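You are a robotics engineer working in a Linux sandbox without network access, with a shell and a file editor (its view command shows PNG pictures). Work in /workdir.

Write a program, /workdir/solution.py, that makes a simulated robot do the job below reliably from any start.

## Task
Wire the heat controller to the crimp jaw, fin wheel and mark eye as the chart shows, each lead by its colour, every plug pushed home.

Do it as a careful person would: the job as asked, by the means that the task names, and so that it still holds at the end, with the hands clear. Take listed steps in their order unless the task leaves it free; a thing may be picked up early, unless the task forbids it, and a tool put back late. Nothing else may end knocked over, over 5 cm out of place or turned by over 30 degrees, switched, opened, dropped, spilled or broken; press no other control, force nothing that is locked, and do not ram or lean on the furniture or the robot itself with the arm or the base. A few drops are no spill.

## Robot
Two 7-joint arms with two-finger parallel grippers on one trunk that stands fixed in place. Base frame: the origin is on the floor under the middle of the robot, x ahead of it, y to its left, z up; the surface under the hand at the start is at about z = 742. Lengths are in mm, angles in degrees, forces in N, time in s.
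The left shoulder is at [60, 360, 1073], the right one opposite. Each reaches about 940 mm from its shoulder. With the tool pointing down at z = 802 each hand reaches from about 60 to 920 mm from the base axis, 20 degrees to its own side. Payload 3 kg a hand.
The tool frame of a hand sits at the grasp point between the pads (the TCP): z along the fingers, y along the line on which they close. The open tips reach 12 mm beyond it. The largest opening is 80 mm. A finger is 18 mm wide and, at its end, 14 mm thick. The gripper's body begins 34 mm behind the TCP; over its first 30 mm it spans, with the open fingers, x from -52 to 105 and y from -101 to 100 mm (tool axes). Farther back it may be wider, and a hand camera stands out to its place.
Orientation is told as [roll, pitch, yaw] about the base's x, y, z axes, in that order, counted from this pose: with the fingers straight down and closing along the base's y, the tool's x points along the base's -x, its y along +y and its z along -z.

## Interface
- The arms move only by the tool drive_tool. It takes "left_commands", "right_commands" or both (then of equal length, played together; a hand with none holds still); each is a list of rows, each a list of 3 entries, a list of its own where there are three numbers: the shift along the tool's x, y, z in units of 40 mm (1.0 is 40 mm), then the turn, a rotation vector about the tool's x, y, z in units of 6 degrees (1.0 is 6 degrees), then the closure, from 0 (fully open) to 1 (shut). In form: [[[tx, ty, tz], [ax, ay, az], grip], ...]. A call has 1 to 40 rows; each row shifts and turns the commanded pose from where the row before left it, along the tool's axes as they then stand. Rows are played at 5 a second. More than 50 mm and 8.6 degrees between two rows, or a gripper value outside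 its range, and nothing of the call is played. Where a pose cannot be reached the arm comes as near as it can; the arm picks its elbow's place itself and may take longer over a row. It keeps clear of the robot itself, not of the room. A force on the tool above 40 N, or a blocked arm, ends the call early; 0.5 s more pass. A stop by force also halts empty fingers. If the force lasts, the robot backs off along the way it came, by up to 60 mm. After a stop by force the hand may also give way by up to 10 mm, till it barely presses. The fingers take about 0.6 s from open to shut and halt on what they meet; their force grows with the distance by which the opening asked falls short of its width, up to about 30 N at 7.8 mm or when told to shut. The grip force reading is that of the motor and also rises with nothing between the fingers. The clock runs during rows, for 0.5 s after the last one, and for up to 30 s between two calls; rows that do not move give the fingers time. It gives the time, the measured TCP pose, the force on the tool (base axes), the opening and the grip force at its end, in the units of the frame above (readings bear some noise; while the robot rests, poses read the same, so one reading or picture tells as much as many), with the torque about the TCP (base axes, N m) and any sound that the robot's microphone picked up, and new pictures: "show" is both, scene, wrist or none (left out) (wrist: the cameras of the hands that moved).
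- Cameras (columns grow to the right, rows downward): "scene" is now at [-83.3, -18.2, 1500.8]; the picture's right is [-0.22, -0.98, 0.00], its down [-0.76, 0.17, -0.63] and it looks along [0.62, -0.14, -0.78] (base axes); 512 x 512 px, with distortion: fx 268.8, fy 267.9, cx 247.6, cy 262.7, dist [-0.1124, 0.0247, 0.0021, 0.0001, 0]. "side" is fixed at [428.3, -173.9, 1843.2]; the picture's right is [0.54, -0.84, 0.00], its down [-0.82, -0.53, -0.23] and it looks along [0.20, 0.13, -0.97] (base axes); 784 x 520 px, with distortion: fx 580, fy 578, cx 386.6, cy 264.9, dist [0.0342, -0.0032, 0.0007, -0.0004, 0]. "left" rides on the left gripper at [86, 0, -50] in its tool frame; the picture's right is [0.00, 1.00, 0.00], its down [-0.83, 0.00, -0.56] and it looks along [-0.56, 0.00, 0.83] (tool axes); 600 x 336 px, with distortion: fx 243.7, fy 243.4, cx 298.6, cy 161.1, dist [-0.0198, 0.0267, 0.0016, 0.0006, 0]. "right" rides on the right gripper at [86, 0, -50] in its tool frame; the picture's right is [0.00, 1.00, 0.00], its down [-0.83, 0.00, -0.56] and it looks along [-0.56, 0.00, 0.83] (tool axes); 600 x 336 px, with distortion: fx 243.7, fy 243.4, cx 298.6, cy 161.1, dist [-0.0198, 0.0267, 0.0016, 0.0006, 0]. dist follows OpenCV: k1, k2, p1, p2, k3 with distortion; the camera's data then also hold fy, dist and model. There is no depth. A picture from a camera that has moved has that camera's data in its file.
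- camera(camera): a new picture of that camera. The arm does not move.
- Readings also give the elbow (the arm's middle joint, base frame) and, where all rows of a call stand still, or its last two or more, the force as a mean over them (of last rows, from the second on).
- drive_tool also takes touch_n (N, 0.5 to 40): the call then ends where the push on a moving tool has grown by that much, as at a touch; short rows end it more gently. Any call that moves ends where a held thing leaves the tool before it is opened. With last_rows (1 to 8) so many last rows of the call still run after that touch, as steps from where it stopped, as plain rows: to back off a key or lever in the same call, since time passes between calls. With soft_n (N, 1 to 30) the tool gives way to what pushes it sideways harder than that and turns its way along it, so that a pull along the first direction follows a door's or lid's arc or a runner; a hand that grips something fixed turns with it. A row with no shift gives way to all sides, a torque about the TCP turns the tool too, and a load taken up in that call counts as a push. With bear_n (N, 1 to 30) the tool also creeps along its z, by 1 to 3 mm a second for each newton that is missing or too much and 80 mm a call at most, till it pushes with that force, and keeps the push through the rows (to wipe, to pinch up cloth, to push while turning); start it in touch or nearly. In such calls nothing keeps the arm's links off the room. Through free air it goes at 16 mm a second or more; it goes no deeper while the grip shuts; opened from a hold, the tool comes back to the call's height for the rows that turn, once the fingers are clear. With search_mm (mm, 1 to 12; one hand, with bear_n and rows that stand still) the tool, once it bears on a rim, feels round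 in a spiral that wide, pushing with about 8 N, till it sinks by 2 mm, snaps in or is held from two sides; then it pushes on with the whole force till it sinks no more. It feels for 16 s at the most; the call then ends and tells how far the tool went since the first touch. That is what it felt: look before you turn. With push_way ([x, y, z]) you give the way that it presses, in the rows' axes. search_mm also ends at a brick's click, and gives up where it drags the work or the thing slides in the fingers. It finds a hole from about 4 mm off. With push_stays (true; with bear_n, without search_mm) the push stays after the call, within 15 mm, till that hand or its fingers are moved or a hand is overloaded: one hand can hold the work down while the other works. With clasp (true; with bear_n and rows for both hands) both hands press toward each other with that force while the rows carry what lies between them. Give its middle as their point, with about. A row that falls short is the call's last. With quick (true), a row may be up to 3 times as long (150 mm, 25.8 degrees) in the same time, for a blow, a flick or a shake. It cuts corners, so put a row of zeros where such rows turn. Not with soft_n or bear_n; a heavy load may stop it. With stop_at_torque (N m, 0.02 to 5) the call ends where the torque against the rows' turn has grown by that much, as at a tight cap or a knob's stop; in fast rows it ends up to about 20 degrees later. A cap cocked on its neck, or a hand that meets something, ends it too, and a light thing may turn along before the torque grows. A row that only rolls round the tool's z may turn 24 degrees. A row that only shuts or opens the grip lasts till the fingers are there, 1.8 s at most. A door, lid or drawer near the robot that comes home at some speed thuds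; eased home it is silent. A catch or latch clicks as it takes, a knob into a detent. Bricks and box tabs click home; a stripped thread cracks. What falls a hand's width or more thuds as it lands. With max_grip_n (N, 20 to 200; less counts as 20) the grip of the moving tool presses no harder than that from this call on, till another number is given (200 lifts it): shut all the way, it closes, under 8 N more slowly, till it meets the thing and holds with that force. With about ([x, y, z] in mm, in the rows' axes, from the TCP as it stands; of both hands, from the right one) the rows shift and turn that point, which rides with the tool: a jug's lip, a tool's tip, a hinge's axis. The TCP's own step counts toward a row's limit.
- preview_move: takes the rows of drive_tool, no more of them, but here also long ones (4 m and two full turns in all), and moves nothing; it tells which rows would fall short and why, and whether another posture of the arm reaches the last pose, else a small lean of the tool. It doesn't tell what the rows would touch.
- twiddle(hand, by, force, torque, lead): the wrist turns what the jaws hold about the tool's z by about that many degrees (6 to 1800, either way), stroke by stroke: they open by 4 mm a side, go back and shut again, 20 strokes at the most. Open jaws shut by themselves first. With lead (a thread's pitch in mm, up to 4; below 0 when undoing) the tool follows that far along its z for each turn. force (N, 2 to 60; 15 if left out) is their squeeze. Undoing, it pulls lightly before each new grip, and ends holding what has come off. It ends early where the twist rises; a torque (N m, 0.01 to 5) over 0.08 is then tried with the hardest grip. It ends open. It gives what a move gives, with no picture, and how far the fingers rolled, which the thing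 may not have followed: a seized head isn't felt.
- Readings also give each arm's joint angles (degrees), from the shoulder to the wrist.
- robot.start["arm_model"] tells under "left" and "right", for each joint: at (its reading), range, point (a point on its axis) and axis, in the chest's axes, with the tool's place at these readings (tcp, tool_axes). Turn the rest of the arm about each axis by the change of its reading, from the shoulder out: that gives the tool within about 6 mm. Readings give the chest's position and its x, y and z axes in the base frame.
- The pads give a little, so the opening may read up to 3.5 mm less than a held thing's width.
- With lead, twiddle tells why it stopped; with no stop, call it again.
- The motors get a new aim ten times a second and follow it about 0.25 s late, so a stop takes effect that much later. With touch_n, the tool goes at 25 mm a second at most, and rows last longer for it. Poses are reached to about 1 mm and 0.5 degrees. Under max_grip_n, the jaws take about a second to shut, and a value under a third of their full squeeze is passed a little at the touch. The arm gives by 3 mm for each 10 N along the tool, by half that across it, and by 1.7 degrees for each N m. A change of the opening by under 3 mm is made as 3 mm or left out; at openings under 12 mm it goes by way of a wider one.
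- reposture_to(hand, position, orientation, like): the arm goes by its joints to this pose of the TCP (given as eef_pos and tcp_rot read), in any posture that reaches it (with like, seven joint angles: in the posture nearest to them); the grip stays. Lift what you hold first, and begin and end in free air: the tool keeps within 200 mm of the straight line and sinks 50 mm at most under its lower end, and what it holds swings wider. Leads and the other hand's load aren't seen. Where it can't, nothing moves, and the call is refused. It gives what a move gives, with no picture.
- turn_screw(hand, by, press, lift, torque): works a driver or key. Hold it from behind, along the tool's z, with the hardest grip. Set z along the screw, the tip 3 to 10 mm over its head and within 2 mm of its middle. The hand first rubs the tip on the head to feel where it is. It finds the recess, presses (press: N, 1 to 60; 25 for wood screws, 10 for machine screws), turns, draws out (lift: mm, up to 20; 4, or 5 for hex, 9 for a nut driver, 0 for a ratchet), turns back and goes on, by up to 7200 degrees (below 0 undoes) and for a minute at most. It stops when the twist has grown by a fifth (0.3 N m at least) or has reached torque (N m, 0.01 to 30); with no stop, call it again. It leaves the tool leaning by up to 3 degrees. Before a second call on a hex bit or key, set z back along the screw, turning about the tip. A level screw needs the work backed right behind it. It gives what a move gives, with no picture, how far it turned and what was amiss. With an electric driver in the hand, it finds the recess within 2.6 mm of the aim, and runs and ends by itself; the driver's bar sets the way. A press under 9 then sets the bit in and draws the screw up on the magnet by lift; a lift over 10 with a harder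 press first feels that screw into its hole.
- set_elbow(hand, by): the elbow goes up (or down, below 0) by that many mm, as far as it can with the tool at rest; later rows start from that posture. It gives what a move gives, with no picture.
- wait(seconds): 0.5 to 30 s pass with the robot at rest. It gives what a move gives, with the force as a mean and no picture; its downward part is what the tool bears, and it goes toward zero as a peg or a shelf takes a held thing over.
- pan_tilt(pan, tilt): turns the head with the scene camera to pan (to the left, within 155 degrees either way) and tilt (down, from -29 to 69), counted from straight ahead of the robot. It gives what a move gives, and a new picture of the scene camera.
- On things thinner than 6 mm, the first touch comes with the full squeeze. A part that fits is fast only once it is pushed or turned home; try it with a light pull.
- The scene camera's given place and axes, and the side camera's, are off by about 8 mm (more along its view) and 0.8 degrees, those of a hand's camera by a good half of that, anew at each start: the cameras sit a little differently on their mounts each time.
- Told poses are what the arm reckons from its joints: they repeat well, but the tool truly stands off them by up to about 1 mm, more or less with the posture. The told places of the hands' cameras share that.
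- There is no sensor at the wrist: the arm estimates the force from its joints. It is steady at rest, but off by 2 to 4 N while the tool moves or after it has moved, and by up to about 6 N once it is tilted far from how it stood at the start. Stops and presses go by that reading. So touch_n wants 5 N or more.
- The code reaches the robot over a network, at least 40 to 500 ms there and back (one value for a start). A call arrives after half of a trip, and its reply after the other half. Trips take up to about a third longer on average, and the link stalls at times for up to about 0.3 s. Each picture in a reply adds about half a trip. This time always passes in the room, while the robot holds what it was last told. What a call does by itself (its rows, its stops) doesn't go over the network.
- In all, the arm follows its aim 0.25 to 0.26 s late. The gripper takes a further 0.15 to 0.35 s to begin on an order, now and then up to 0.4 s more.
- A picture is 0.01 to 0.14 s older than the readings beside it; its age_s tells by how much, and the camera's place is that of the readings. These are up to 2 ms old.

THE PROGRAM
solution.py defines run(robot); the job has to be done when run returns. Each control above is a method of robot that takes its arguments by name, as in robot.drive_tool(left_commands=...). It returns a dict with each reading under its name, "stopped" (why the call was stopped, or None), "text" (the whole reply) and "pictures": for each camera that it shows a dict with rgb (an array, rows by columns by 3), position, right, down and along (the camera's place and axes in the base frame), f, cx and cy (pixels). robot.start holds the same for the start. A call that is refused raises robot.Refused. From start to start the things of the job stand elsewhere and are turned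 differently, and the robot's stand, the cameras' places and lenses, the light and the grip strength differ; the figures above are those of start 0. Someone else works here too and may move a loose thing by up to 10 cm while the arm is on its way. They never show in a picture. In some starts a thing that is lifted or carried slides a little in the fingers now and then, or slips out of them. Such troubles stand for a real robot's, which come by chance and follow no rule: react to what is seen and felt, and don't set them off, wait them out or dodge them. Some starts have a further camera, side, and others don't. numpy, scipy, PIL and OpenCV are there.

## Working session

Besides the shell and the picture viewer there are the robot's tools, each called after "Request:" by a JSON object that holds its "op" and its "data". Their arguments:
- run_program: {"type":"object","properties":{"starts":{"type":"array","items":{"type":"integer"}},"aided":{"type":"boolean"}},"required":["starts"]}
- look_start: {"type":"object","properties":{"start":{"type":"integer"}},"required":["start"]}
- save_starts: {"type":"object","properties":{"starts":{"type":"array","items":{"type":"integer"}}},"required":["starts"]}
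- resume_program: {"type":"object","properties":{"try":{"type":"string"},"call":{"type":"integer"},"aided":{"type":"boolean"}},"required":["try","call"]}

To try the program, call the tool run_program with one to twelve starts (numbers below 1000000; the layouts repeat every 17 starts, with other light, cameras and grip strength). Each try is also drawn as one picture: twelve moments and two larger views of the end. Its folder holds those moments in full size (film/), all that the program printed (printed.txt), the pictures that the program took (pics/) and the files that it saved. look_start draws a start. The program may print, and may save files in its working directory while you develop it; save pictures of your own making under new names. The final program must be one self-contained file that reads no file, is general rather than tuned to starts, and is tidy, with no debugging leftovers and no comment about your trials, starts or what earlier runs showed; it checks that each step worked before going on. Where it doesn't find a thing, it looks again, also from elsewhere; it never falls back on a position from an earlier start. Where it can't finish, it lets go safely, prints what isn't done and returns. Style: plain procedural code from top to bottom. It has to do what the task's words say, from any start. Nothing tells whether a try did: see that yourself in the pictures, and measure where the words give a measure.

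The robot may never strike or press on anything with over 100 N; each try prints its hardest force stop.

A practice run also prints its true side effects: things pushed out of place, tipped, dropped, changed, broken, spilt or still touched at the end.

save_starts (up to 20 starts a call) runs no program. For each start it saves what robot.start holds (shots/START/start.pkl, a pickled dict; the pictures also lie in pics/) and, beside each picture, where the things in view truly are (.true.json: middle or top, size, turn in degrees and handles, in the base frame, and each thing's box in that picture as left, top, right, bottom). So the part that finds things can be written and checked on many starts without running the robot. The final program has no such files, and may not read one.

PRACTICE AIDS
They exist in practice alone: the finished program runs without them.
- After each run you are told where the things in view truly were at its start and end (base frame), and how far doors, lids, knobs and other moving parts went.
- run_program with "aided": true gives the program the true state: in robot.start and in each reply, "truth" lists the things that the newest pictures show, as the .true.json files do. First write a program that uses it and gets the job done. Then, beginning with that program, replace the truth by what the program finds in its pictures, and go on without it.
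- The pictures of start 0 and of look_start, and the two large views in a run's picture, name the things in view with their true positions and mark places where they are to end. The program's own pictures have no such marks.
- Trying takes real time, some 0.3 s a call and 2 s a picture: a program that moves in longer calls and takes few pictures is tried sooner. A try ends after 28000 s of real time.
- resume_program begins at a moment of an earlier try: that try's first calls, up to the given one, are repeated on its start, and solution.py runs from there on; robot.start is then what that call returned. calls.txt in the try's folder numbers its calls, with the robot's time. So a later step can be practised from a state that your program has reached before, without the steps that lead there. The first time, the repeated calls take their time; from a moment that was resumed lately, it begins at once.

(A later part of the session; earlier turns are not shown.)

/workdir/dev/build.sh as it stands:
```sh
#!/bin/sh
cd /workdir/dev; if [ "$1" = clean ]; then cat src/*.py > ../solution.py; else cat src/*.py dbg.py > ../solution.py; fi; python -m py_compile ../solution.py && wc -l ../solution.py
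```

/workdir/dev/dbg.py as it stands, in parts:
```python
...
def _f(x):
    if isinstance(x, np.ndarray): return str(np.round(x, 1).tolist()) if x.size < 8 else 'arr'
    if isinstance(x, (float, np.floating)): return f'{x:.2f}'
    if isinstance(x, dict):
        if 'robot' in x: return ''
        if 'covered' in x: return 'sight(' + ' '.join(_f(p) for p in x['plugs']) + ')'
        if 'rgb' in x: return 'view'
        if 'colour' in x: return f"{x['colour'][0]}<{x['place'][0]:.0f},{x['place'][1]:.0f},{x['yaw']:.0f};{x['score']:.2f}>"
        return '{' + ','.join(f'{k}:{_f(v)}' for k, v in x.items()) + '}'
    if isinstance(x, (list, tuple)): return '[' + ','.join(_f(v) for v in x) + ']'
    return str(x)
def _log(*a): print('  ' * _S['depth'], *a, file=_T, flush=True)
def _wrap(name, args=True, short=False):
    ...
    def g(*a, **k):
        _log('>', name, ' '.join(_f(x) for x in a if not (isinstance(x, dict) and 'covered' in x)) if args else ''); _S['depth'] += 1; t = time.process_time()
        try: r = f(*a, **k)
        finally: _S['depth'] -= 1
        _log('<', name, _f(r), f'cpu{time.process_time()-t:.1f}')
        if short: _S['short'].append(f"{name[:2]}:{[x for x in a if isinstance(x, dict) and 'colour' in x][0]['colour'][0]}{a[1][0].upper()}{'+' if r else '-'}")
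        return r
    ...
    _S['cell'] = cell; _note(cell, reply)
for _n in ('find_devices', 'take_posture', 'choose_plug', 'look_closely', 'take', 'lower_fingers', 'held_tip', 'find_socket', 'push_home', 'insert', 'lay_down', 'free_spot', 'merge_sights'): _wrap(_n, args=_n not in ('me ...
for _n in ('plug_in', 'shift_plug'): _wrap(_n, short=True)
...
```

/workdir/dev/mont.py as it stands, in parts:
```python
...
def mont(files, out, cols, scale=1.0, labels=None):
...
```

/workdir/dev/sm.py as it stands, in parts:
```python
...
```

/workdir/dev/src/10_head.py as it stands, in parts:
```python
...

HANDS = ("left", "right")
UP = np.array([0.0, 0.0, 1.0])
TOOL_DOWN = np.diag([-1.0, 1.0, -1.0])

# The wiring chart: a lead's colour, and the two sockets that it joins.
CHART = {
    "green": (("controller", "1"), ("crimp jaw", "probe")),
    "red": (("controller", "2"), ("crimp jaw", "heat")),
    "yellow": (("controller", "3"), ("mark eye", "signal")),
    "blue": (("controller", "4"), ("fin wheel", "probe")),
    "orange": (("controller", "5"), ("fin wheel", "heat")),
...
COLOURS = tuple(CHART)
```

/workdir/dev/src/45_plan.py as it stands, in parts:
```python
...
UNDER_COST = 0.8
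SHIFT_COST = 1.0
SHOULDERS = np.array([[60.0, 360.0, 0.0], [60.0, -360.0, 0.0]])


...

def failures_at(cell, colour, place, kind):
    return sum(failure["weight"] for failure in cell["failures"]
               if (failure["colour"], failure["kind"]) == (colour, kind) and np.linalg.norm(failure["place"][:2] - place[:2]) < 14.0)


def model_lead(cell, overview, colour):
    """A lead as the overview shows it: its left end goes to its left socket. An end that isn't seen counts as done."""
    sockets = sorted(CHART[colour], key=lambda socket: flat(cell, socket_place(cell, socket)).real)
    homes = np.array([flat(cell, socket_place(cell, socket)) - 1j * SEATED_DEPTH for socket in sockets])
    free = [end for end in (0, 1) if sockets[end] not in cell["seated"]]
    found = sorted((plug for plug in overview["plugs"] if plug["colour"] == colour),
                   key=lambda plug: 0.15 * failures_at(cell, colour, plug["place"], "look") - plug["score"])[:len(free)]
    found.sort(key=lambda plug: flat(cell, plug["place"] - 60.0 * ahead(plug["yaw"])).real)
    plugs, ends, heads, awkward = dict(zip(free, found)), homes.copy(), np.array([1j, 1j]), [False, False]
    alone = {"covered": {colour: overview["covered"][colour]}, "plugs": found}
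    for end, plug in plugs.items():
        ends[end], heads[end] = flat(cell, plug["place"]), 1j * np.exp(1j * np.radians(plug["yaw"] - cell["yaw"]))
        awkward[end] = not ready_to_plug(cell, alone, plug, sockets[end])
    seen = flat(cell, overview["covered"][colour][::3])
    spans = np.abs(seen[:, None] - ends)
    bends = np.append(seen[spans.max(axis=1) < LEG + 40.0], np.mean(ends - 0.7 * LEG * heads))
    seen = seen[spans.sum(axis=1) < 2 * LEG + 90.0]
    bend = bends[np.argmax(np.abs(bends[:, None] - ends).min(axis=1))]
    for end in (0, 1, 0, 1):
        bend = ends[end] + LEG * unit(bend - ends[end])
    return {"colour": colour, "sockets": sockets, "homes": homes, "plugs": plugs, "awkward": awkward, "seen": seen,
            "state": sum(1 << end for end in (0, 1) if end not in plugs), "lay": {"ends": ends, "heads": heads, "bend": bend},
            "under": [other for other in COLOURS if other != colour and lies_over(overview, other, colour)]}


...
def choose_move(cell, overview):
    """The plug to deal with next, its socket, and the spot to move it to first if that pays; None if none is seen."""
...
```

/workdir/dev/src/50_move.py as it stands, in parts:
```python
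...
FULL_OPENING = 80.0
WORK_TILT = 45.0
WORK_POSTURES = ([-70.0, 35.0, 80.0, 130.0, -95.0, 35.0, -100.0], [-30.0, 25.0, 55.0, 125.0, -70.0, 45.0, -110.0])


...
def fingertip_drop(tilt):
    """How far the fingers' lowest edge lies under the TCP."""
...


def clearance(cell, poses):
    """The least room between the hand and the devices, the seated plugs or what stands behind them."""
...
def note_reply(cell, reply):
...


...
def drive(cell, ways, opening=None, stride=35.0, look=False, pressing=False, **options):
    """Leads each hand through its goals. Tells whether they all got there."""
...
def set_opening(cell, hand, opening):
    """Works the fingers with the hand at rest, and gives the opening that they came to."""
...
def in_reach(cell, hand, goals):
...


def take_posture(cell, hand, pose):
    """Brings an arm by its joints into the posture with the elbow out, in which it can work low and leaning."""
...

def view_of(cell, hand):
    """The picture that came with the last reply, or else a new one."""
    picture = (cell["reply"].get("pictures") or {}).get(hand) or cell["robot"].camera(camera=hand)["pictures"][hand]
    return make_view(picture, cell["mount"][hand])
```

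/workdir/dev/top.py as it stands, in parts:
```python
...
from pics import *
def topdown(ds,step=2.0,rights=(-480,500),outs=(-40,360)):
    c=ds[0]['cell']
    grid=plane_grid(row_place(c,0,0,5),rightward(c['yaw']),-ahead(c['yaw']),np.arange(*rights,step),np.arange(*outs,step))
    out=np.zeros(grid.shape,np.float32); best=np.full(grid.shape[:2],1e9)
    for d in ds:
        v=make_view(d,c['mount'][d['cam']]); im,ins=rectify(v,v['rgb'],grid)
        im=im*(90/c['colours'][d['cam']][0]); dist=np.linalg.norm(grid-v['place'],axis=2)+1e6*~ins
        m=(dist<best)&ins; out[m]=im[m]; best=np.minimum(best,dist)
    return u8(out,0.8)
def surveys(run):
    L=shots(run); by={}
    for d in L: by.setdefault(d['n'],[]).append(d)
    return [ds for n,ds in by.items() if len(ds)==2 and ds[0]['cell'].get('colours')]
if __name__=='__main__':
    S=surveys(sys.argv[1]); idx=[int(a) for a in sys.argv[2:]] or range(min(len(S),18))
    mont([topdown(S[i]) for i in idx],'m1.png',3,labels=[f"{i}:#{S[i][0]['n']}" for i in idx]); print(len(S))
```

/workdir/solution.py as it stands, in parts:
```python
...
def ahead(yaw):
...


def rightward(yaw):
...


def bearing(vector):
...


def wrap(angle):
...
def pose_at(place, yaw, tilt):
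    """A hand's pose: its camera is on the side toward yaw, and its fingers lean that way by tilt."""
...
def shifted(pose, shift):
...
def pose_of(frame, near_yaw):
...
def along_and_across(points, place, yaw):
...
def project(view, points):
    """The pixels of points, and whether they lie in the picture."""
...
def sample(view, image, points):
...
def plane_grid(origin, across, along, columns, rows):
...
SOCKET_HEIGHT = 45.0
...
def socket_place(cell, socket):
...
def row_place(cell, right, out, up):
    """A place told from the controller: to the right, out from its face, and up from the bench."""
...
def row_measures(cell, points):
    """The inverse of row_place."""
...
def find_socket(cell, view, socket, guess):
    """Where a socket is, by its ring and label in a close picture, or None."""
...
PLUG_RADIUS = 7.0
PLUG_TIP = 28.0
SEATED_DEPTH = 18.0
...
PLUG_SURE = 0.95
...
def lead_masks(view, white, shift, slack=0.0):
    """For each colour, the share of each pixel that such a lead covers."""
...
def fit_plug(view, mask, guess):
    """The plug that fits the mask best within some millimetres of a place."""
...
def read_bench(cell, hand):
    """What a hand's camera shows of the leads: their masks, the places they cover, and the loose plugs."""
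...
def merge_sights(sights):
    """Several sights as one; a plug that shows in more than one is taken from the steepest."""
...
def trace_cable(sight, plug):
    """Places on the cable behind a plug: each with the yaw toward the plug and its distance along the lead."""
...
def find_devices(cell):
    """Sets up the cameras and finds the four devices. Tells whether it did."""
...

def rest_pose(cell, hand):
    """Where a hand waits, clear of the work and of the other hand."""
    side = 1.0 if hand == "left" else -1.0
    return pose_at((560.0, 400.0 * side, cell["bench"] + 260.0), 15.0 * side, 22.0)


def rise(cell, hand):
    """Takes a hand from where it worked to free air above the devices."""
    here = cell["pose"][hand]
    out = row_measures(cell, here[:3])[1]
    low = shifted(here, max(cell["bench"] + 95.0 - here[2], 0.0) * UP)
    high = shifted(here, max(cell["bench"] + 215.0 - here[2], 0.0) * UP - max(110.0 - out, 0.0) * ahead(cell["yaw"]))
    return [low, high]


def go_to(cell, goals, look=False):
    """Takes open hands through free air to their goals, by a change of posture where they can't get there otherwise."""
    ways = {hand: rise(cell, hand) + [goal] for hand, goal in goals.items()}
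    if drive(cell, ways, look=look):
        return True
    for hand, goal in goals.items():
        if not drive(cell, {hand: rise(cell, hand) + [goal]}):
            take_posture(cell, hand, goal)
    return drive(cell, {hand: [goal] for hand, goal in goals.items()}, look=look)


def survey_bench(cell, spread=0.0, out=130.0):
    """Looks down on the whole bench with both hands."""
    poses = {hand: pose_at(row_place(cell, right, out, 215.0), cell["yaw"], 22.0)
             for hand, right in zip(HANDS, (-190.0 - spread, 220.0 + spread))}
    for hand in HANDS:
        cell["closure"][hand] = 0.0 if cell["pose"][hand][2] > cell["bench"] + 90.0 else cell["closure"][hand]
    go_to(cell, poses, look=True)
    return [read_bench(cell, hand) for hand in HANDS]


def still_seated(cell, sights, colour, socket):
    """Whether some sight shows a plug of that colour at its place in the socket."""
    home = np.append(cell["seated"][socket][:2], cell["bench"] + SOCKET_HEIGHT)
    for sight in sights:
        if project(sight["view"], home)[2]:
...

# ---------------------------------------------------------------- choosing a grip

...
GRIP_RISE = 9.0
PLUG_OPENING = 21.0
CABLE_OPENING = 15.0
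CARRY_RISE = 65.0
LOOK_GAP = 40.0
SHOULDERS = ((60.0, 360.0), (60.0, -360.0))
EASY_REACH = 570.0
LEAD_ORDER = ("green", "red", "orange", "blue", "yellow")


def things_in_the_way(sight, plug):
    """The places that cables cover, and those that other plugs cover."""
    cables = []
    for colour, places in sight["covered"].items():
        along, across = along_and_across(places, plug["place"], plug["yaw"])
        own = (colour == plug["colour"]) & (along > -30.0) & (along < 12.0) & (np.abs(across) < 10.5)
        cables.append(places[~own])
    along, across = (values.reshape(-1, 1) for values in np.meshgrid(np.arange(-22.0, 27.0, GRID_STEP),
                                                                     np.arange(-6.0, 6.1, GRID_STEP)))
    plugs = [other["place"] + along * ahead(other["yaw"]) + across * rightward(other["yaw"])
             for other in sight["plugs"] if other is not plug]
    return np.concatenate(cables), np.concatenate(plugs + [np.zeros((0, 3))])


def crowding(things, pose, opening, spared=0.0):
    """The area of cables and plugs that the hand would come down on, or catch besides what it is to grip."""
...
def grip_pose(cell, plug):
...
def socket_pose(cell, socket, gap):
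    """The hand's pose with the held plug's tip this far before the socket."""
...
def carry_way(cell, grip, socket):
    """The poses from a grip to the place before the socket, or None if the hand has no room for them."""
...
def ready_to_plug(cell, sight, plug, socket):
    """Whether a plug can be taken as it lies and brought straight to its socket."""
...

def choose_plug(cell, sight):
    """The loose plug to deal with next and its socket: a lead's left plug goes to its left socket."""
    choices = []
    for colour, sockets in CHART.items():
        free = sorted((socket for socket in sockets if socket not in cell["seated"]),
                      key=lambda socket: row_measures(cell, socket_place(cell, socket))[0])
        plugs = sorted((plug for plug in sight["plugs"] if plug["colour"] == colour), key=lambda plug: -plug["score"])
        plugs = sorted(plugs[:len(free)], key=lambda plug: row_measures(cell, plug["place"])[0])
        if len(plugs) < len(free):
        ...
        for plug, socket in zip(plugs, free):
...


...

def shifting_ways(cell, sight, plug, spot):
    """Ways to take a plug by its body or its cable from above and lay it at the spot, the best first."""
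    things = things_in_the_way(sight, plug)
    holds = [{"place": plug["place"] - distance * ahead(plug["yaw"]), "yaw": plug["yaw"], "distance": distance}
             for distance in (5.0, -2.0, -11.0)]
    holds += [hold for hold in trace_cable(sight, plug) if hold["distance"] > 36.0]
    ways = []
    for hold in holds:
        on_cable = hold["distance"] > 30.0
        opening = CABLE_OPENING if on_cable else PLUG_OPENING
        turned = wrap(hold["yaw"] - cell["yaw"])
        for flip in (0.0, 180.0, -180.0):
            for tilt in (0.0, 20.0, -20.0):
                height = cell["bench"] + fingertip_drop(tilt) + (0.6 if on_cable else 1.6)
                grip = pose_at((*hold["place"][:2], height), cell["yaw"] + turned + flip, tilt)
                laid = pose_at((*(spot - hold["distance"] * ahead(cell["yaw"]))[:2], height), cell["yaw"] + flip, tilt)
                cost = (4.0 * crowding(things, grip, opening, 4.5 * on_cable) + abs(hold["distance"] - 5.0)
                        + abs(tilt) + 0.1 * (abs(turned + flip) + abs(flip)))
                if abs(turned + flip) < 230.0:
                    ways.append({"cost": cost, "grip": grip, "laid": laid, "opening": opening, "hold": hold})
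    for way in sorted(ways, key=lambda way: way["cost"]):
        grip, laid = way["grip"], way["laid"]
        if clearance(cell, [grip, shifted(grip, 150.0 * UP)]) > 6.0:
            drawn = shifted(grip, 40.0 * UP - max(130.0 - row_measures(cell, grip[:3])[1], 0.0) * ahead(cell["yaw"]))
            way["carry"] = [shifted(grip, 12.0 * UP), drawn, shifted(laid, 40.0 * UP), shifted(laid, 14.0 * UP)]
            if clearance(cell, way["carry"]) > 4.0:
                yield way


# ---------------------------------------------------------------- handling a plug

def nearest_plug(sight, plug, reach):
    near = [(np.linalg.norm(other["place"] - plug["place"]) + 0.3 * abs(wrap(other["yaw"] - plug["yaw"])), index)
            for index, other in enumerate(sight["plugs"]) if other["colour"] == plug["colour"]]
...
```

View /workdir/dev/m1.png

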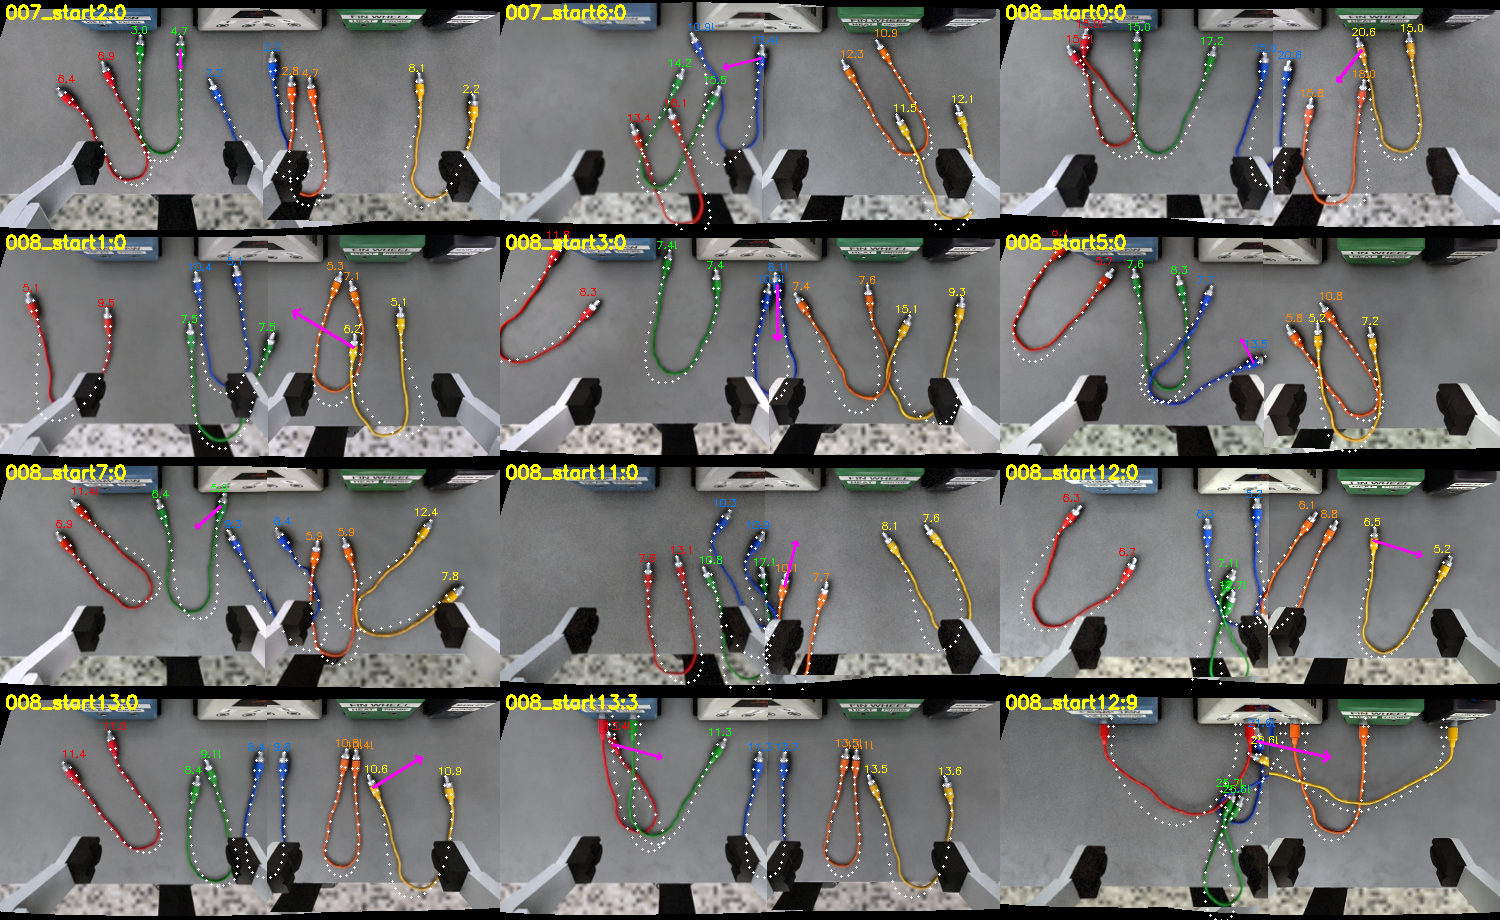

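```bash
cd /workdir/dev; python - <<'E'
p='src/60_job.py'; s=open(p).read()
head=s[:s.index('def rest_pose')]
look=head+'''def rest_pose(cell, hand):
    """Where a hand waits, clear of the work and of the other hand."""
    return pose_at((560.0, 520.0 * SIDE[hand], cell["bench"] + 250.0), 35.0 * SIDE[hand], 20.0)


def survey_pose(cell, hand, number):
    """One of the two poses from which a hand looks down on its half of the bench; they vary from round to round."""
    right = {"left": (-290.0, -100.0), "right": (100.0, 300.0)}[hand][number]
    sway = (0.0, 1.0, -1.0)[len(cell["failures"]) % 3]
    return pose_at(row_place(cell, right + 40.0 * sway, 115.0 + 30.0 * number, 215.0), cell["yaw"], 22.0)


def rise(cell, hand):
    """The poses that take a hand from where it worked to free air above the devices."""
    here = cell["pose"][hand]
    out = row_measures(cell, here[:3])[1]
    low = shifted(here, max(cell["bench"] + 95.0 - here[2], 0.0) * UP)
    high = shifted(here, max(cell["bench"] + 215.0 - here[2], 0.0) * UP - max(110.0 - out, 0.0) * ahead(cell["yaw"]))
    return [low, high]


def travel(cell, hand, goal):
    """Takes an empty hand through free air to a pose, by a change of posture where it can't get there otherwise."""
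    arrived = drive(cell, {hand: rise(cell, hand) + [goal]})
    if not arrived or not lower_elbow(cell, hand):
        take_posture(cell, hand, goal)


def survey_bench(cell):
    """Looks down on the whole bench from two places with each hand. Gives the sights by hand."""
    sights = {hand: [] for hand in HANDS}
    for number in (0, 1):
        poses = {hand: [survey_pose(cell, hand, number)] for hand in HANDS}
        if not drive(cell, poses, opening=FULL_OPENING, look=True):
            for hand in HANDS:
                travel(cell, hand, poses[hand][0])
        for hand in HANDS:
            sights[hand].append(read_bench(cell, hand))
    return sights


def hangs_on_hand(sights):
    """Whether a piece of a lead went along with the camera from one sight to the next."""
    common = sum(np.minimum(*(sight["masks"][colour] for sight in sights)) for colour in COLOURS)
    return cv2.erode((common > 0.5).astype(np.uint8), np.ones((5, 5)))[len(common) // 2:].sum() > 60


def still_seated(cell, sights, colour, socket):
    """Whether some sight shows a plug of that colour at its place in the socket."""
    home = np.append(cell["seated"][socket][:2], cell["bench"] + SOCKET_HEIGHT)
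    for sight in sights:
        if project(sight["view"], home)[2]:
            plug = fit_plug(sight["view"], sight["masks"][colour], home)
            if plug["score"] > 0.8 and abs(wrap(plug["yaw"] - cell["yaw"])) < 20.0:
                return True
    return False
'''
open('src/55_look.py','w').write(look)
grip=s[s.index('# ---------------------------------------------------------------- choosing a grip'):s.index('def choose_plug')]
grip=grip.replace('EASY_REACH = 570.0\nLEAD_ORDER = ("green", "red", "orange", "blue", "yellow")\n','').replace('CARRY_RISE = 65.0','CARRY_RISE = 85.0')
grip='\n\n'+grip+'''def shifting_ways(cell, sight, plug, spot):
    """Ways to take a plug by its body or its cable from above and lay it at the spot, the best first."""
    things = things_in_the_way(sight, plug)
    holds = [{"place": plug["place"] - distance * ahead(plug["yaw"]), "yaw": plug["yaw"], "distance": distance}
             for distance in (5.0, 10.0, 0.0, -11.0) if plug["score"] > PLUG_SURE]
    holds += [hold for hold in trace_cable(sight, plug) if hold["distance"] > 36.0]
    along, across = along_and_across(things[0], plug["place"], plug["yaw"])
    crossed = np.sum((along > -25.0) & (along < 30.0) & (np.abs(across) < 15.0)) > 8
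    ways = []
    for hold in holds:
        on_cable = hold["distance"] > 30.0
        opening = CABLE_OPENING if on_cable else PLUG_OPENING
        turned = wrap(hold["yaw"] - cell["yaw"])
        for flip in (0.0, 180.0, -180.0):
            for tilt in (20.0, 0.0, 35.0, -20.0):
                height = cell["bench"] + fingertip_drop(tilt) + (0.6 if on_cable else 1.6)
                grip = pose_at((*hold["place"][:2], height), cell["yaw"] + turned + flip, tilt)
                laid = pose_at((*(spot["place"] - hold["distance"] * ahead(spot["yaw"]))[:2], height), spot["yaw"] + flip, tilt)
                cost = ((4.0 if on_cable else 1.5) * crowding(things, grip, opening, 4.5 * on_cable)
                        + abs(hold["distance"] - 5.0) + 0.5 * abs(tilt - 15.0) + 0.2 * abs(turned + flip) + 0.2 * abs(flip)
                        + 120.0 * failures_at(cell, plug["colour"], hold["place"], "hold"))
                if abs(turned + flip) < 230.0:
                    ways.append({"cost": cost, "grip": grip, "laid": laid, "opening": opening, "hold": hold})
    for way in sorted(ways, key=lambda way: way["cost"]):
        grip, laid, height = way["grip"], way["laid"], 55.0 + 0.4 * max(way["hold"]["distance"], 0.0)
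        if clearance(cell, [grip, shifted(grip, 150.0 * UP)]) > 5.0:
            drawn = shifted(grip, 10.0 * UP - 45.0 * crossed * ahead(way["hold"]["yaw"]))
            drawn = shifted(drawn, -max(75.0 - row_measures(cell, plug["place"])[1] - 45.0 * crossed, 0.0) * ahead(cell["yaw"]))
            way["carry"] = [shifted(grip, 8.0 * UP), drawn, shifted(drawn, height * UP), shifted(laid, height * UP),
                            shifted(laid, 14.0 * UP)]
            if clearance(cell, way["carry"] + [laid]) > 4.0:
                yield way
'''
open('src/40_grip.py','w').write(grip)

p='src/50_move.py'; m=open(p).read()
m=m.replace('''def view_of(''','''def lower_elbow(cell, hand):
    """Brings an elbow that has crept up back down, the tool at rest. Tells whether it stands outward, as it should."""
    shoulder, elbow = SHOULDERS[HANDS.index(hand)], np.array(cell["reply"][hand + "_elbow"])
    outward = -SIDE[hand] * (elbow - shoulder) @ rightward(bearing(cell["frame"][hand][0] - shoulder))
    if outward > 40.0 and elbow[2] > ELBOW_HEIGHT + 35.0:
        try:
            note_reply(cell, cell["robot"].set_elbow(hand=hand, by=float(ELBOW_HEIGHT - elbow[2])))
        except cell["robot"].Refused:
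            return False
    return outward > 40.0


def view_of(''')
m=m.replace('WORK_TILT = 45.0\n','WORK_TILT = 45.0\nELBOW_HEIGHT = 1160.0\n')
open(p,'w').write(m)
p='src/45_plan.py'; m=open(p).read()
m=m.replace('SHOULDERS = np.array([[60.0, 360.0, 0.0], [60.0, -360.0, 0.0]])\n','').replace('SHIFT_COST = 1.0','SHIFT_COST = 1.4')
a=m.index('def failures_at'); b=m.index('def model_lead'); fa=m[a:b]; m=m[:a]+m[b:]
open(p,'w').write(m)
g=open('src/40_grip.py').read()
g=g.replace('def things_in_the_way','''def note_failure(cell, colour, place, kind, weight=1.0):
    cell["failures"].append({"colour": colour, "place": place, "kind": kind, "weight": weight})


'''+fa+'def things_in_the_way',1)
open('src/40_grip.py','w').write(g)
p='src/10_head.py'; m=open(p).read()
m=m.replace('HANDS = ("left", "right")\n','HANDS = ("left", "right")\nSIDE = {"left": 1.0, "right": -1.0}\nSHOULDERS = np.array([[60.0, 360.0, 0.0], [60.0, -360.0, 0.0]])\n')
open(p,'w').write(m)
E
mv src/50_move.py src/38_move.py
cat > src/60_job.py <<'E'


# ---------------------------------------------------------------- handling a plug

def look_closely(cell, hand, plug):
    """Holds the camera over a plug. Gives the sight and the plug in it, or None if it isn't there any more."""
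    right, out, _ = row_measures(cell, plug["place"] - 20.0 * ahead(plug["yaw"]))
    hover = pose_at(row_place(cell, right, max(out + 25.0, 85.0), 125.0), cell["yaw"], 27.0)
    way = [shifted(hover, 70.0 * UP), hover]
    if not drive(cell, {hand: way}, opening=FULL_OPENING, look=True):
        travel(cell, hand, shifted(hover, 90.0 * UP))
        drive(cell, {hand: way}, look=True)
    sight = read_bench(cell, hand)
    lower_elbow(cell, hand)
    near = [other for other in sight["plugs"]
            if other["colour"] == plug["colour"] and np.linalg.norm(other["place"] - plug["place"]) < 30.0]
    return sight, min(near, key=lambda other: np.linalg.norm(other["place"] - plug["place"]) - 60.0 * other["score"],
                      default=None)


def approach(cell, hand, grip):
    """The poses from where the hand is to just above a grip."""
    here, above = cell["pose"][hand], shifted(grip, 26.0 * UP)
    for height in (70.0, 110.0, 170.0):
        way = [shifted(here, max(grip[2] + height - here[2], 0.0) * UP), shifted(grip, height * UP), above]
        if clearance(cell, [here] + way) > 4.0:
            break
    return way


def lower_fingers(cell, hand, grip, feel, slack):
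    """Lowers the open fingers to a grip, by way of the bench if they are to feel for it.

    Tells whether they got there, or were stopped by no more than the slack above it.
    """
    drop = fingertip_drop(grip[4])
    spare = grip[2] - drop - cell["bench"]
    doubt = 2.0 if cell["felt"] else 4.0
    goal = shifted(grip, -(spare + doubt + 2.5) * UP) if feel else grip
    if drive(cell, {hand: [goal]}, stride=3.0, touch_n=6.5):
        return not feel
    level = cell["frame"][hand][0][2] - drop
    if not cell["reply"]["stopped"] or level > cell["bench"] + max(doubt, spare + slack):
        return False
    if level > cell["bench"] + doubt:
        return True
    if feel and hand not in cell["felt"]:
        cell["felt"][hand] = level
        cell["bench"] = float(np.mean(list(cell["felt"].values())))
    return drive(cell, {hand: [pose_at((*grip[:2], level + drop + spare), *grip[3:])]})


def take(cell, hand, plug, grip, opening, hold=None):
    """Grips a plug, or its cable at a hold, after a last look. Gives the opening then, or None."""
    drive(cell, {hand: approach(cell, hand, grip)}, opening=opening, stride=25.0, look=True)
    if np.linalg.norm(cell["frame"][hand][0] - grip[:3] - 26.0 * UP) > 4.0:
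        return None
    view = view_of(cell, hand)
    mask = lead_masks(view, *cell["colours"][hand], slack=8.0)[plug["colour"]]
    if opening == CABLE_OPENING:
        across = np.arange(-8.0, 8.1, 0.5)
        strip = plane_grid(np.append(grip[:2], cell["bench"] + 3.0), rightward(grip[3]), ahead(grip[3]), across, np.arange(-6.0, 6.1))
        shares = sample(view, mask, strip).mean(axis=0)
        if shares.sum() < 4.0:
            return None
        grip = shifted(grip, np.average(across, weights=shares) * rightward(grip[3]))
    else:
        seen = fit_plug(view, mask, plug["place"])
        turned = wrap(seen["yaw"] - plug["yaw"])
        if seen["score"] < 0.7 or abs(turned) > 12.0 or np.linalg.norm(seen["place"] - plug["place"]) > 7.0:
            return None
        grip = grip + np.append(seen["place"] - plug["place"], (turned, 0.0))
    if abs(cell["reply"][hand + "_opening"] - opening) > 2.0:
        set_opening(cell, hand, opening)
    drive(cell, {hand: [shifted(grip, 17.0 * UP)]})
    if not lower_fingers(cell, hand, grip, hand not in cell["felt"] or opening == CABLE_OPENING, 4.5 if hold else 1.0):
        return None
    return set_opening(cell, hand, 0.0)


def let_go(cell, hand, opening):
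    """Opens the fingers and draws them up clear; where a cable catches on them, goes back and slips out from under it."""
    for _ in range(3):
        set_opening(cell, hand, opening)
        here, idle = cell["pose"][hand], np.array(cell["reply"][hand + "_contact_force"])
        back = 15.0 * (row_measures(cell, here[:3])[1] < 60.0) * ahead(cell["yaw"])
        way = [shifted(here, 18.0 * UP), shifted(here, max(cell["bench"] + 110.0 - here[2], 30.0) * UP - back)]
        if drive(cell, {hand: way}, stride=5.0, touch_n=9.0) or not cell["reply"]["stopped"]:
            return
        pull = (cell["reply"][hand + "_contact_force"] - idle) * [1.0, 1.0, 0.0]
        eased = shifted(here, 25.0 * pull / (np.linalg.norm(pull) + 1.0))
        drive(cell, {hand: [eased if clearance(cell, [here, eased]) > 3.0 else here]}, stride=5.0, touch_n=9.0)
        opening = 60.0


def lay_down(cell, hand, opening):
    """Lowers what the hand holds onto the bench under it and lets go."""
    here = cell["pose"][hand]
    low = pose_at((*here[:2], cell["bench"] + fingertip_drop(here[4]) + 2.0), *here[3:])
    drive(cell, {hand: [low]}, stride=4.0, touch_n=7.0)
    let_go(cell, hand, opening)


def holds_something(cell, hand):
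    return cell["reply"][hand + "_opening"] > 1.5


def carry(cell, hand, way, look=False):
    """Carries what the hand holds along a way, and tells whether it got there; if it is held back, it gives way a little."""
    start = cell["pose"][hand]
    if drive(cell, {hand: way}, stride=12.0, look=look, touch_n=13.0) and holds_something(cell, hand):
        return True
    if holds_something(cell, hand):
        here = cell["pose"][hand]
        back = np.append(start[:2] - here[:2], 0.0)
        eased = shifted(here, back * min(45.0 / (np.linalg.norm(back) + 1.0), 1.0))
        if clearance(cell, [here, eased]) > 3.0:
            drive(cell, {hand: [eased]}, stride=12.0, touch_n=13.0)
    return False


def put_back(cell, hand, grip, opening):
    """Lays what the hand still holds down: where it is if there is room, else where it was taken."""
    if not holds_something(cell, hand):
        let_go(cell, hand, 40.0)
        return
    here = cell["pose"][hand]
    if row_measures(cell, here[:3])[1] < 100.0 or clearance(cell, [here, np.append(here[:2], np.append(grip[2], here[3:]))]) < 4.0:
        height = max(here[2], grip[2] + CARRY_RISE)
        drive(cell, {hand: [shifted(here, (height - here[2]) * UP), shifted(grip, (height - grip[2]) * UP)]},
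              stride=12.0, touch_n=13.0)
    lay_down(cell, hand, opening)


def shift_plug(cell, hand, plug, way):
    """Moves a plug in one of the shifting ways. Tells whether it did."""
    width = take(cell, hand, plug, way["grip"], way["opening"], way["hold"])
    if width is None or not (1.5 < width < 6.0 if way["opening"] == CABLE_OPENING else 9.0 < width < 15.2):
        let_go(cell, hand, way["opening"] + 3.0)
        return False
    opening = 42.0 if way["opening"] == CABLE_OPENING else 26.0
    if not carry(cell, hand, way["carry"]):
        put_back(cell, hand, way["grip"], 42.0)
        return False
    lay_down(cell, hand, opening)
    return True


def held_tip(cell, hand, view, colour):
    """How far the held plug's tip stands before the TCP, or None if the picture doesn't show it held."""
    mask = lead_masks(view, *cell["colours"][hand], slack=8.0)[colour]
    place, axes = cell["frame"][hand]
    yaw, backs = pose_of((place, axes), cell["yaw"])[3], np.arange(-4.0, 18.0, 0.25)
    along, across = np.meshgrid(np.arange(-5.75, 6.0, 0.5), np.arange(-3.0, 3.1, 1.0))
    edge = place + (PLUG_RADIUS - GRIP_RISE) * UP + (along[..., None] + 7.0) * ahead(yaw) + across[..., None] * rightward(yaw)
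    steps = [(sample(view, mask, edge + back * ahead(yaw)) * -np.sign(along)).mean() * 2 for back in backs]
    return PLUG_TIP + backs[np.argmax(steps)] if max(steps) > 0.4 else None


def heard_snap(cell):
    return "snap" in str(cell["reply"].get("heard"))


def ease_off(cell, hand):
    """Takes the push off a hand that presses toward the devices."""
    forward = ahead(cell["yaw"])
    ahead_by = (cell["pose"][hand][:3] - cell["frame"][hand][0]) @ forward
    if ahead_by > 1.0:
        drive(cell, {hand: [shifted(cell["pose"][hand], (1.0 - ahead_by) * forward)]}, stride=4.0, pressing=True)


def push_home(cell, hand, entry):
    """Pushes the held plug in from the pose where its tip is level with the face. Tells whether it snapped in."""
    forward, travel_in = ahead(cell["yaw"]), PLUG_TIP - SEATED_DEPTH
    idle = np.array(cell["reply"][hand + "_contact_force"])
    for depth in np.arange(2.0, travel_in + 16.0, 2.5):
        stopped = not drive(cell, {hand: [shifted(entry, depth * forward)]}, stride=2.0, pressing=True)
        sunk = (cell["frame"][hand][0] - entry[:3]) @ forward
        force = (idle - cell["reply"][hand + "_contact_force"]) @ forward
        if heard_snap(cell):
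            return True
        if stopped or force > 31.0 or (force > 9.0 and sunk < 1.5) or sunk > travel_in + 4.0:
            break
    return False


def feel_home(cell, hand):
    """Feels round for the hole with a plug that bears on the rim, and pushes on. Tells whether it snapped in."""
    way = cell["frame"][hand][1].T @ ahead(cell["yaw"])
    note_reply(cell, cell["robot"].drive_tool(**{hand + "_commands": [[[0, 0, 0], [0, 0, 0], 1.0]] * 3},
                                              bear_n=28.0, search_mm=6.0, push_way=way.tolist()))
    cell["aim"][hand], cell["pose"][hand] = cell["frame"][hand], pose_of(cell["frame"][hand], cell["yaw"])
    return heard_snap(cell)


def insert(cell, hand, colour, socket, height):
    """Lines the held plug up with its socket and pushes it home. Tells whether it is home."""
    forward, before = ahead(cell["yaw"]), cell["pose"][hand]
    view = view_of(cell, hand)
    tip = held_tip(cell, hand, view, colour)
    mouth = find_socket(cell, view, socket, np.append(socket_place(cell, socket)[:2], height - GRIP_RISE))
    if tip is None or mouth is None or not 12.0 < cell["reply"][hand + "_opening"] < 15.0 or not 31.8 < tip < 41.0:
        return False
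    entry = pose_at(mouth - tip * forward + GRIP_RISE * UP, cell["yaw"], WORK_TILT)
    near = shifted(entry, -5.0 * forward)
    if drive(cell, {hand: [shifted(entry, -14.0 * forward), near]}, stride=5.0, touch_n=10.0):
        miss = near[:3] - cell["frame"][hand][0]
        home = push_home(cell, hand, shifted(entry, 0.6 * (miss - (miss @ forward) * forward) + TEST_OFF * UP))
        ease_off(cell, hand)
        if home or feel_home(cell, hand):
            cell["seated"][socket] = mouth - SEATED_DEPTH * forward
            return True
    drive(cell, {hand: [shifted(cell["pose"][hand], -22.0 * forward), before]}, stride=6.0)
    return False


TEST_OFF = 3.0


def plug_in(cell, hand, plug, socket):
    """Takes a plug from the bench and pushes it home in the socket. Tells whether it did."""
    width = take(cell, hand, plug, grip_pose(cell, plug), PLUG_OPENING)
    if width is None or not 12.0 < width < 15.0:
        let_go(cell, hand, PLUG_OPENING + 3.0)
        note_failure(cell, plug["colour"], plug["place"], "plug")
        return False
    grip, height = cell["pose"][hand], cell["frame"][hand][0][2] + SOCKET_HEIGHT - PLUG_RADIUS
    way = carry_way(cell, grip, socket)
    if way and carry(cell, hand, way, look=True) and insert(cell, hand, plug["colour"], socket, height):
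        let_go(cell, hand, 26.0)
        return True
    put_back(cell, hand, grip, 26.0)
    note_failure(cell, plug["colour"], plug["place"], "plug", 0.5)
    return False


def shake_off(cell, hand):
    """Frees a hand of a lead that hangs on a finger: down to the bench, then sideways out from under it."""
    right = row_measures(cell, cell["pose"][hand][:3])[0]
    low = pose_at(row_place(cell, right, 200.0, 24.0), cell["yaw"], 15.0)
    drive(cell, {hand: [shifted(low, 150.0 * UP), low]}, opening=25.0, stride=12.0, touch_n=9.0)
    low = cell["pose"][hand]
    set_opening(cell, hand, FULL_OPENING)
    drive(cell, {hand: [shifted(low, side * rightward(cell["yaw"])) for side in (-35.0, 35.0, 0.0)]}, stride=12.0, touch_n=9.0)
    let_go(cell, hand, FULL_OPENING)
    travel(cell, hand, survey_pose(cell, hand, 0))


# ---------------------------------------------------------------- the job

def attempt(cell, hand, plug, socket, spot):
    """Has one hand plug a plug in, or move it to the spot if one is given. Tells whether the other hand need not try."""
    sight, seen = look_closely(cell, hand, plug)
    if seen is None:
        note_failure(cell, plug["colour"], plug["place"], "look")
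        return True
    if spot is None:
        if not ready_to_plug(cell, sight, seen, socket):
            note_failure(cell, plug["colour"], plug["place"], "plug")
            return True
        grip = grip_pose(cell, seen)
        way = approach(cell, hand, grip) + [grip] + carry_way(cell, grip, socket) + [socket_pose(cell, socket, -16.0)]
        if not in_reach(cell, hand, way):
            return False
        plug_in(cell, hand, seen, socket)
        return True
    for way, _ in zip(shifting_ways(cell, sight, seen, spot), range(14)):
        if in_reach(cell, hand, approach(cell, hand, way["grip"]) + [way["grip"]] + way["carry"] + [way["laid"]]):
            shift_plug(cell, hand, seen, way)
            note_failure(cell, plug["colour"], way["hold"]["place"], "hold")
            return True
    return False


def work_on(cell, plug, socket, spot):
    """Makes a move with the nearer hand, or else with the other one if that isn't too far from its side."""
    sides = np.array([plug["place"][1], (spot["place"] if spot else socket_place(cell, socket))[1]])
    cell["shifts"][plug["colour"]] += spot is not None
    for rank, hand in enumerate(sorted(HANDS, key=lambda hand: -SIDE[hand] * sides.mean())):
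        if rank == 0 or (SIDE[hand] * sides).min() > -220.0:
            idle = HANDS[1 - HANDS.index(hand)]
            travel(cell, idle, rest_pose(cell, idle))
            settled = attempt(cell, hand, plug, socket, spot)
            travel(cell, hand, survey_pose(cell, hand, 0))
            if settled:
                return
    note_failure(cell, plug["colour"], plug["place"], "look" if spot else "plug")


def wire_all(cell):
    """Surveys the bench and makes one move, again and again, till every plug is seated or the rounds are used up."""
    for hand in HANDS:
        take_posture(cell, hand, shifted(survey_pose(cell, hand, 0), 25.0 * UP))
    for _ in range(ROUNDS):
        sights = survey_bench(cell)
        laden = [hand for hand in HANDS if hangs_on_hand(sights[hand])]
        for hand in laden:
            shake_off(cell, hand)
        if laden:
            continue
        sights = sights["left"] + sights["right"]
        for colour, sockets in CHART.items():
            for socket in sockets:
                if socket in cell["seated"] and not still_seated(cell, sights, colour, socket):
                    print("not seen", socket)
        if len(cell["seated"]) == 10:
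            return
        move = choose_move(cell, merge_sights(sights))
        if move is None:
            note_failure(cell, None, np.zeros(3), "look")
        else:
            work_on(cell, *move)


ROUNDS = 32


def run(robot):
    cell = {"robot": robot, "frame": {}, "closure": dict.fromkeys(HANDS, 0.0), "mount": {},
            "seated": {}, "felt": {}, "failures": [], "shifts": dict.fromkeys(COLOURS, 0)}
    note_reply(cell, robot.start)
    cell["aim"] = dict(cell["frame"])
    cell["pose"] = {hand: pose_of(cell["frame"][hand], 180.0) for hand in HANDS}
    if not find_devices(cell):
        print("Not done: the devices were not found, so no lead is plugged in.")
        return
    wire_all(cell)
    for hand in HANDS:
        travel(cell, hand, rest_pose(cell, hand))
    for colour, sockets in CHART.items():
        for socket in sockets:
            if socket not in cell["seated"]:
                print(f"Not done: the {colour} lead is not plugged into {socket[0]} {socket[1]}.")
E
python - <<'E'
p='/workdir/dev/dbg.py'; s=open(p).read()
s=s.replace("'choose_plug', ","'choose_move', 'feel_home', 'shake_off', 'put_back', 'carry', ").replace("'lay_down', 'free_spot', 'merge_sights')","'lay_down')")
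s=s.replace("""        if 'colour' in x: return""","""        if 'grip' in x: return f"way(d{x['hold']['distance']:.0f} c{x['cost']:.0f} {_f(x['grip'])}->{_f(x['laid'])})"
        if 'colour' in x: return""")
s=s.replace("for p in x['plugs'])","for p in x['plugs'] if p['score'] > 0.8)")
s=s.replace("_log('>', name, ' '.join","_log('>', name, '' if name == 'carry' else ' '.join")
open(p,'w').write(s)
E
sed -i 's/choose_plug \\\[None/choose_move None|feel_home|shake_off|put_back|carry False/' sm.py
python - <<'E'
p='/workdir/dev/top.py'; s=open(p).read()
s=s.replace('''    return [ds for n,ds in by.items() if len(ds)==2 and ds[0]['cell'].get('colours')]''','''    S=[ds for n,ds in by.items() if len(ds)==2 and ds[0]['cell'].get('colours')]
    if 'failures' not in S[0][0]['cell']: return S
    R=[]
    for ds in S:
        l=[d for d in ds if d['cam']=='left'][0]; second=row_measures(l['cell'],np.array(l['position']))[0]>-195
        if second and R and len(R[-1])==2: R[-1]=R[-1]+ds
        else: R.append(ds)
    return R''')
s=s.replace('rights=(-480,500),outs=(-40,360)','rights=(-500,480),outs=(-40,360)')
s=s.replace('''    mont([topdown(S[i]) for i in idx]''','''    moves=[]; import re as _re
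    L=open(f'../runs/{sys.argv[1]}/trace.txt').read().split('\\n'); n=0
    for l in L:
        m=_re.match(r'\\s*# (\\d+)',l)
        if m: n=int(m.group(1))
        if l.startswith(' < choose_move ['): moves.append((n,l))
    def pic(ds):
        im=topdown(ds); c=ds[0]['cell']; px=lambda p:tuple(int(v) for v in (row_measures(c,np.array([p[0],p[1],0.]))[:2]+[500,40])/2)
        for n,l in moves:
            if 0<=n-ds[-1]['n']<=4:
                a=[float(v) for v in _re.search(r'<(-?\\d+),(-?\\d+)',l[3:]).groups()]; sp=_re.search(r'place:\\[([-\\d.]+), ([-\\d.]+)',l)
                b=[float(v) for v in sp.groups()] if sp else socket_place(c,tuple(_re.search(r',\\[([a-z ]+),(\\w+)\\]',l).groups()))
                cv2.arrowedLine(im,px(a),px(b),(255,0,255) if sp else (255,255,0),1,cv2.LINE_AA,tipLength=.1)
        return im
    mont([pic(S[i]) for i in idx if i<len(S)]''')
open(p,'w').write(s)
E
./build.sh; python -m pyflakes ../solution.py 2>/dev/null | head
```

```text
1481 ../solution.py
```

Request:
{"op": "run_program", "data": {"starts": [13], "aided": true}}

```text
start 13: the program ran to its end; ended at 898 s after 303 calls; force stops 0; side effects: none; picture: runs/009_start13/film.png
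truly, at the start (base frame, mm): green lead middle [525.0, -140.0, 751.0]; green plug middle [634.0, -128.0, 755.0], turned -111.0 degrees; green plug middle [660.0, -164.0, 755.0], turned -81.0 degrees; red lead middle [615.0, 16.0, 751.0]; red plug middle [711.0, 107.0, 755.0], turned -65.0 degrees; red plug middle [751.0, 17.0, 755.0], turned -87.0 degrees; yellow lead middle [430.0, -545.0, 751.0]; yellow plug middle [569.0, -478.0, 755.0], turned -77.0 degrees; yellow plug middle [536.0, -623.0, 755.0], turned -90.0 degrees; blue lead middle [530.0, -248.0, 751.0]; blue plug middle [657.0, -260.0, 755.0], turned -109.0 degrees; blue plug middle [644.0, -311.0, 755.0], turned -105.0 degrees; orange lead middle [506.0, -405.0, 751.0]; orange plug middle [629.0, -431.0, 755.0], turned -111.0 degrees; orange plug middle [622.0, -453.0, 755.0], turned -104.0 degrees
truly, at the end (base frame, mm): green lead middle [642.0, -90.0, 769.0]; green plug middle [775.0, -38.0, 793.0], turned -101.0 degrees; green plug middle [745.0, -189.0, 793.0], turned -101.0 degrees; red lead middle [654.0, -92.0, 775.0]; red plug middle [784.0, 13.0, 794.0], turned -100.0 degrees; red plug middle [737.0, -233.0, 793.0], turned -101.0 degrees; yellow lead middle [625.0, -444.0, 789.0]; yellow plug middle [729.0, -278.0, 794.0], turned -100.0 degrees; yellow plug middle [661.0, -636.0, 793.0], turned -102.0 degrees; blue lead middle [587.0, -407.0, 774.0]; blue plug middle [720.0, -322.0, 793.0], turned -100.0 degrees; blue plug middle [680.0, -534.0, 793.0], turned -101.0 degrees; orange lead middle [582.0, -395.0, 769.0]; orange plug middle [712.0, -366.0, 793.0], turned -101.0 degrees; orange plug middle [690.0, -483.0, 793.0], turned -101.0 degrees
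10 seated; sh:yR+ sh:oR+ sh:gR+ pl:gR+ pl:gR+ pl:oR+ pl:bR+ pl:bR+ pl:oR+ pl:rR+ sh:rL+ sh:rL+ pl:rL+ pl:yR+ pl:yR+
```

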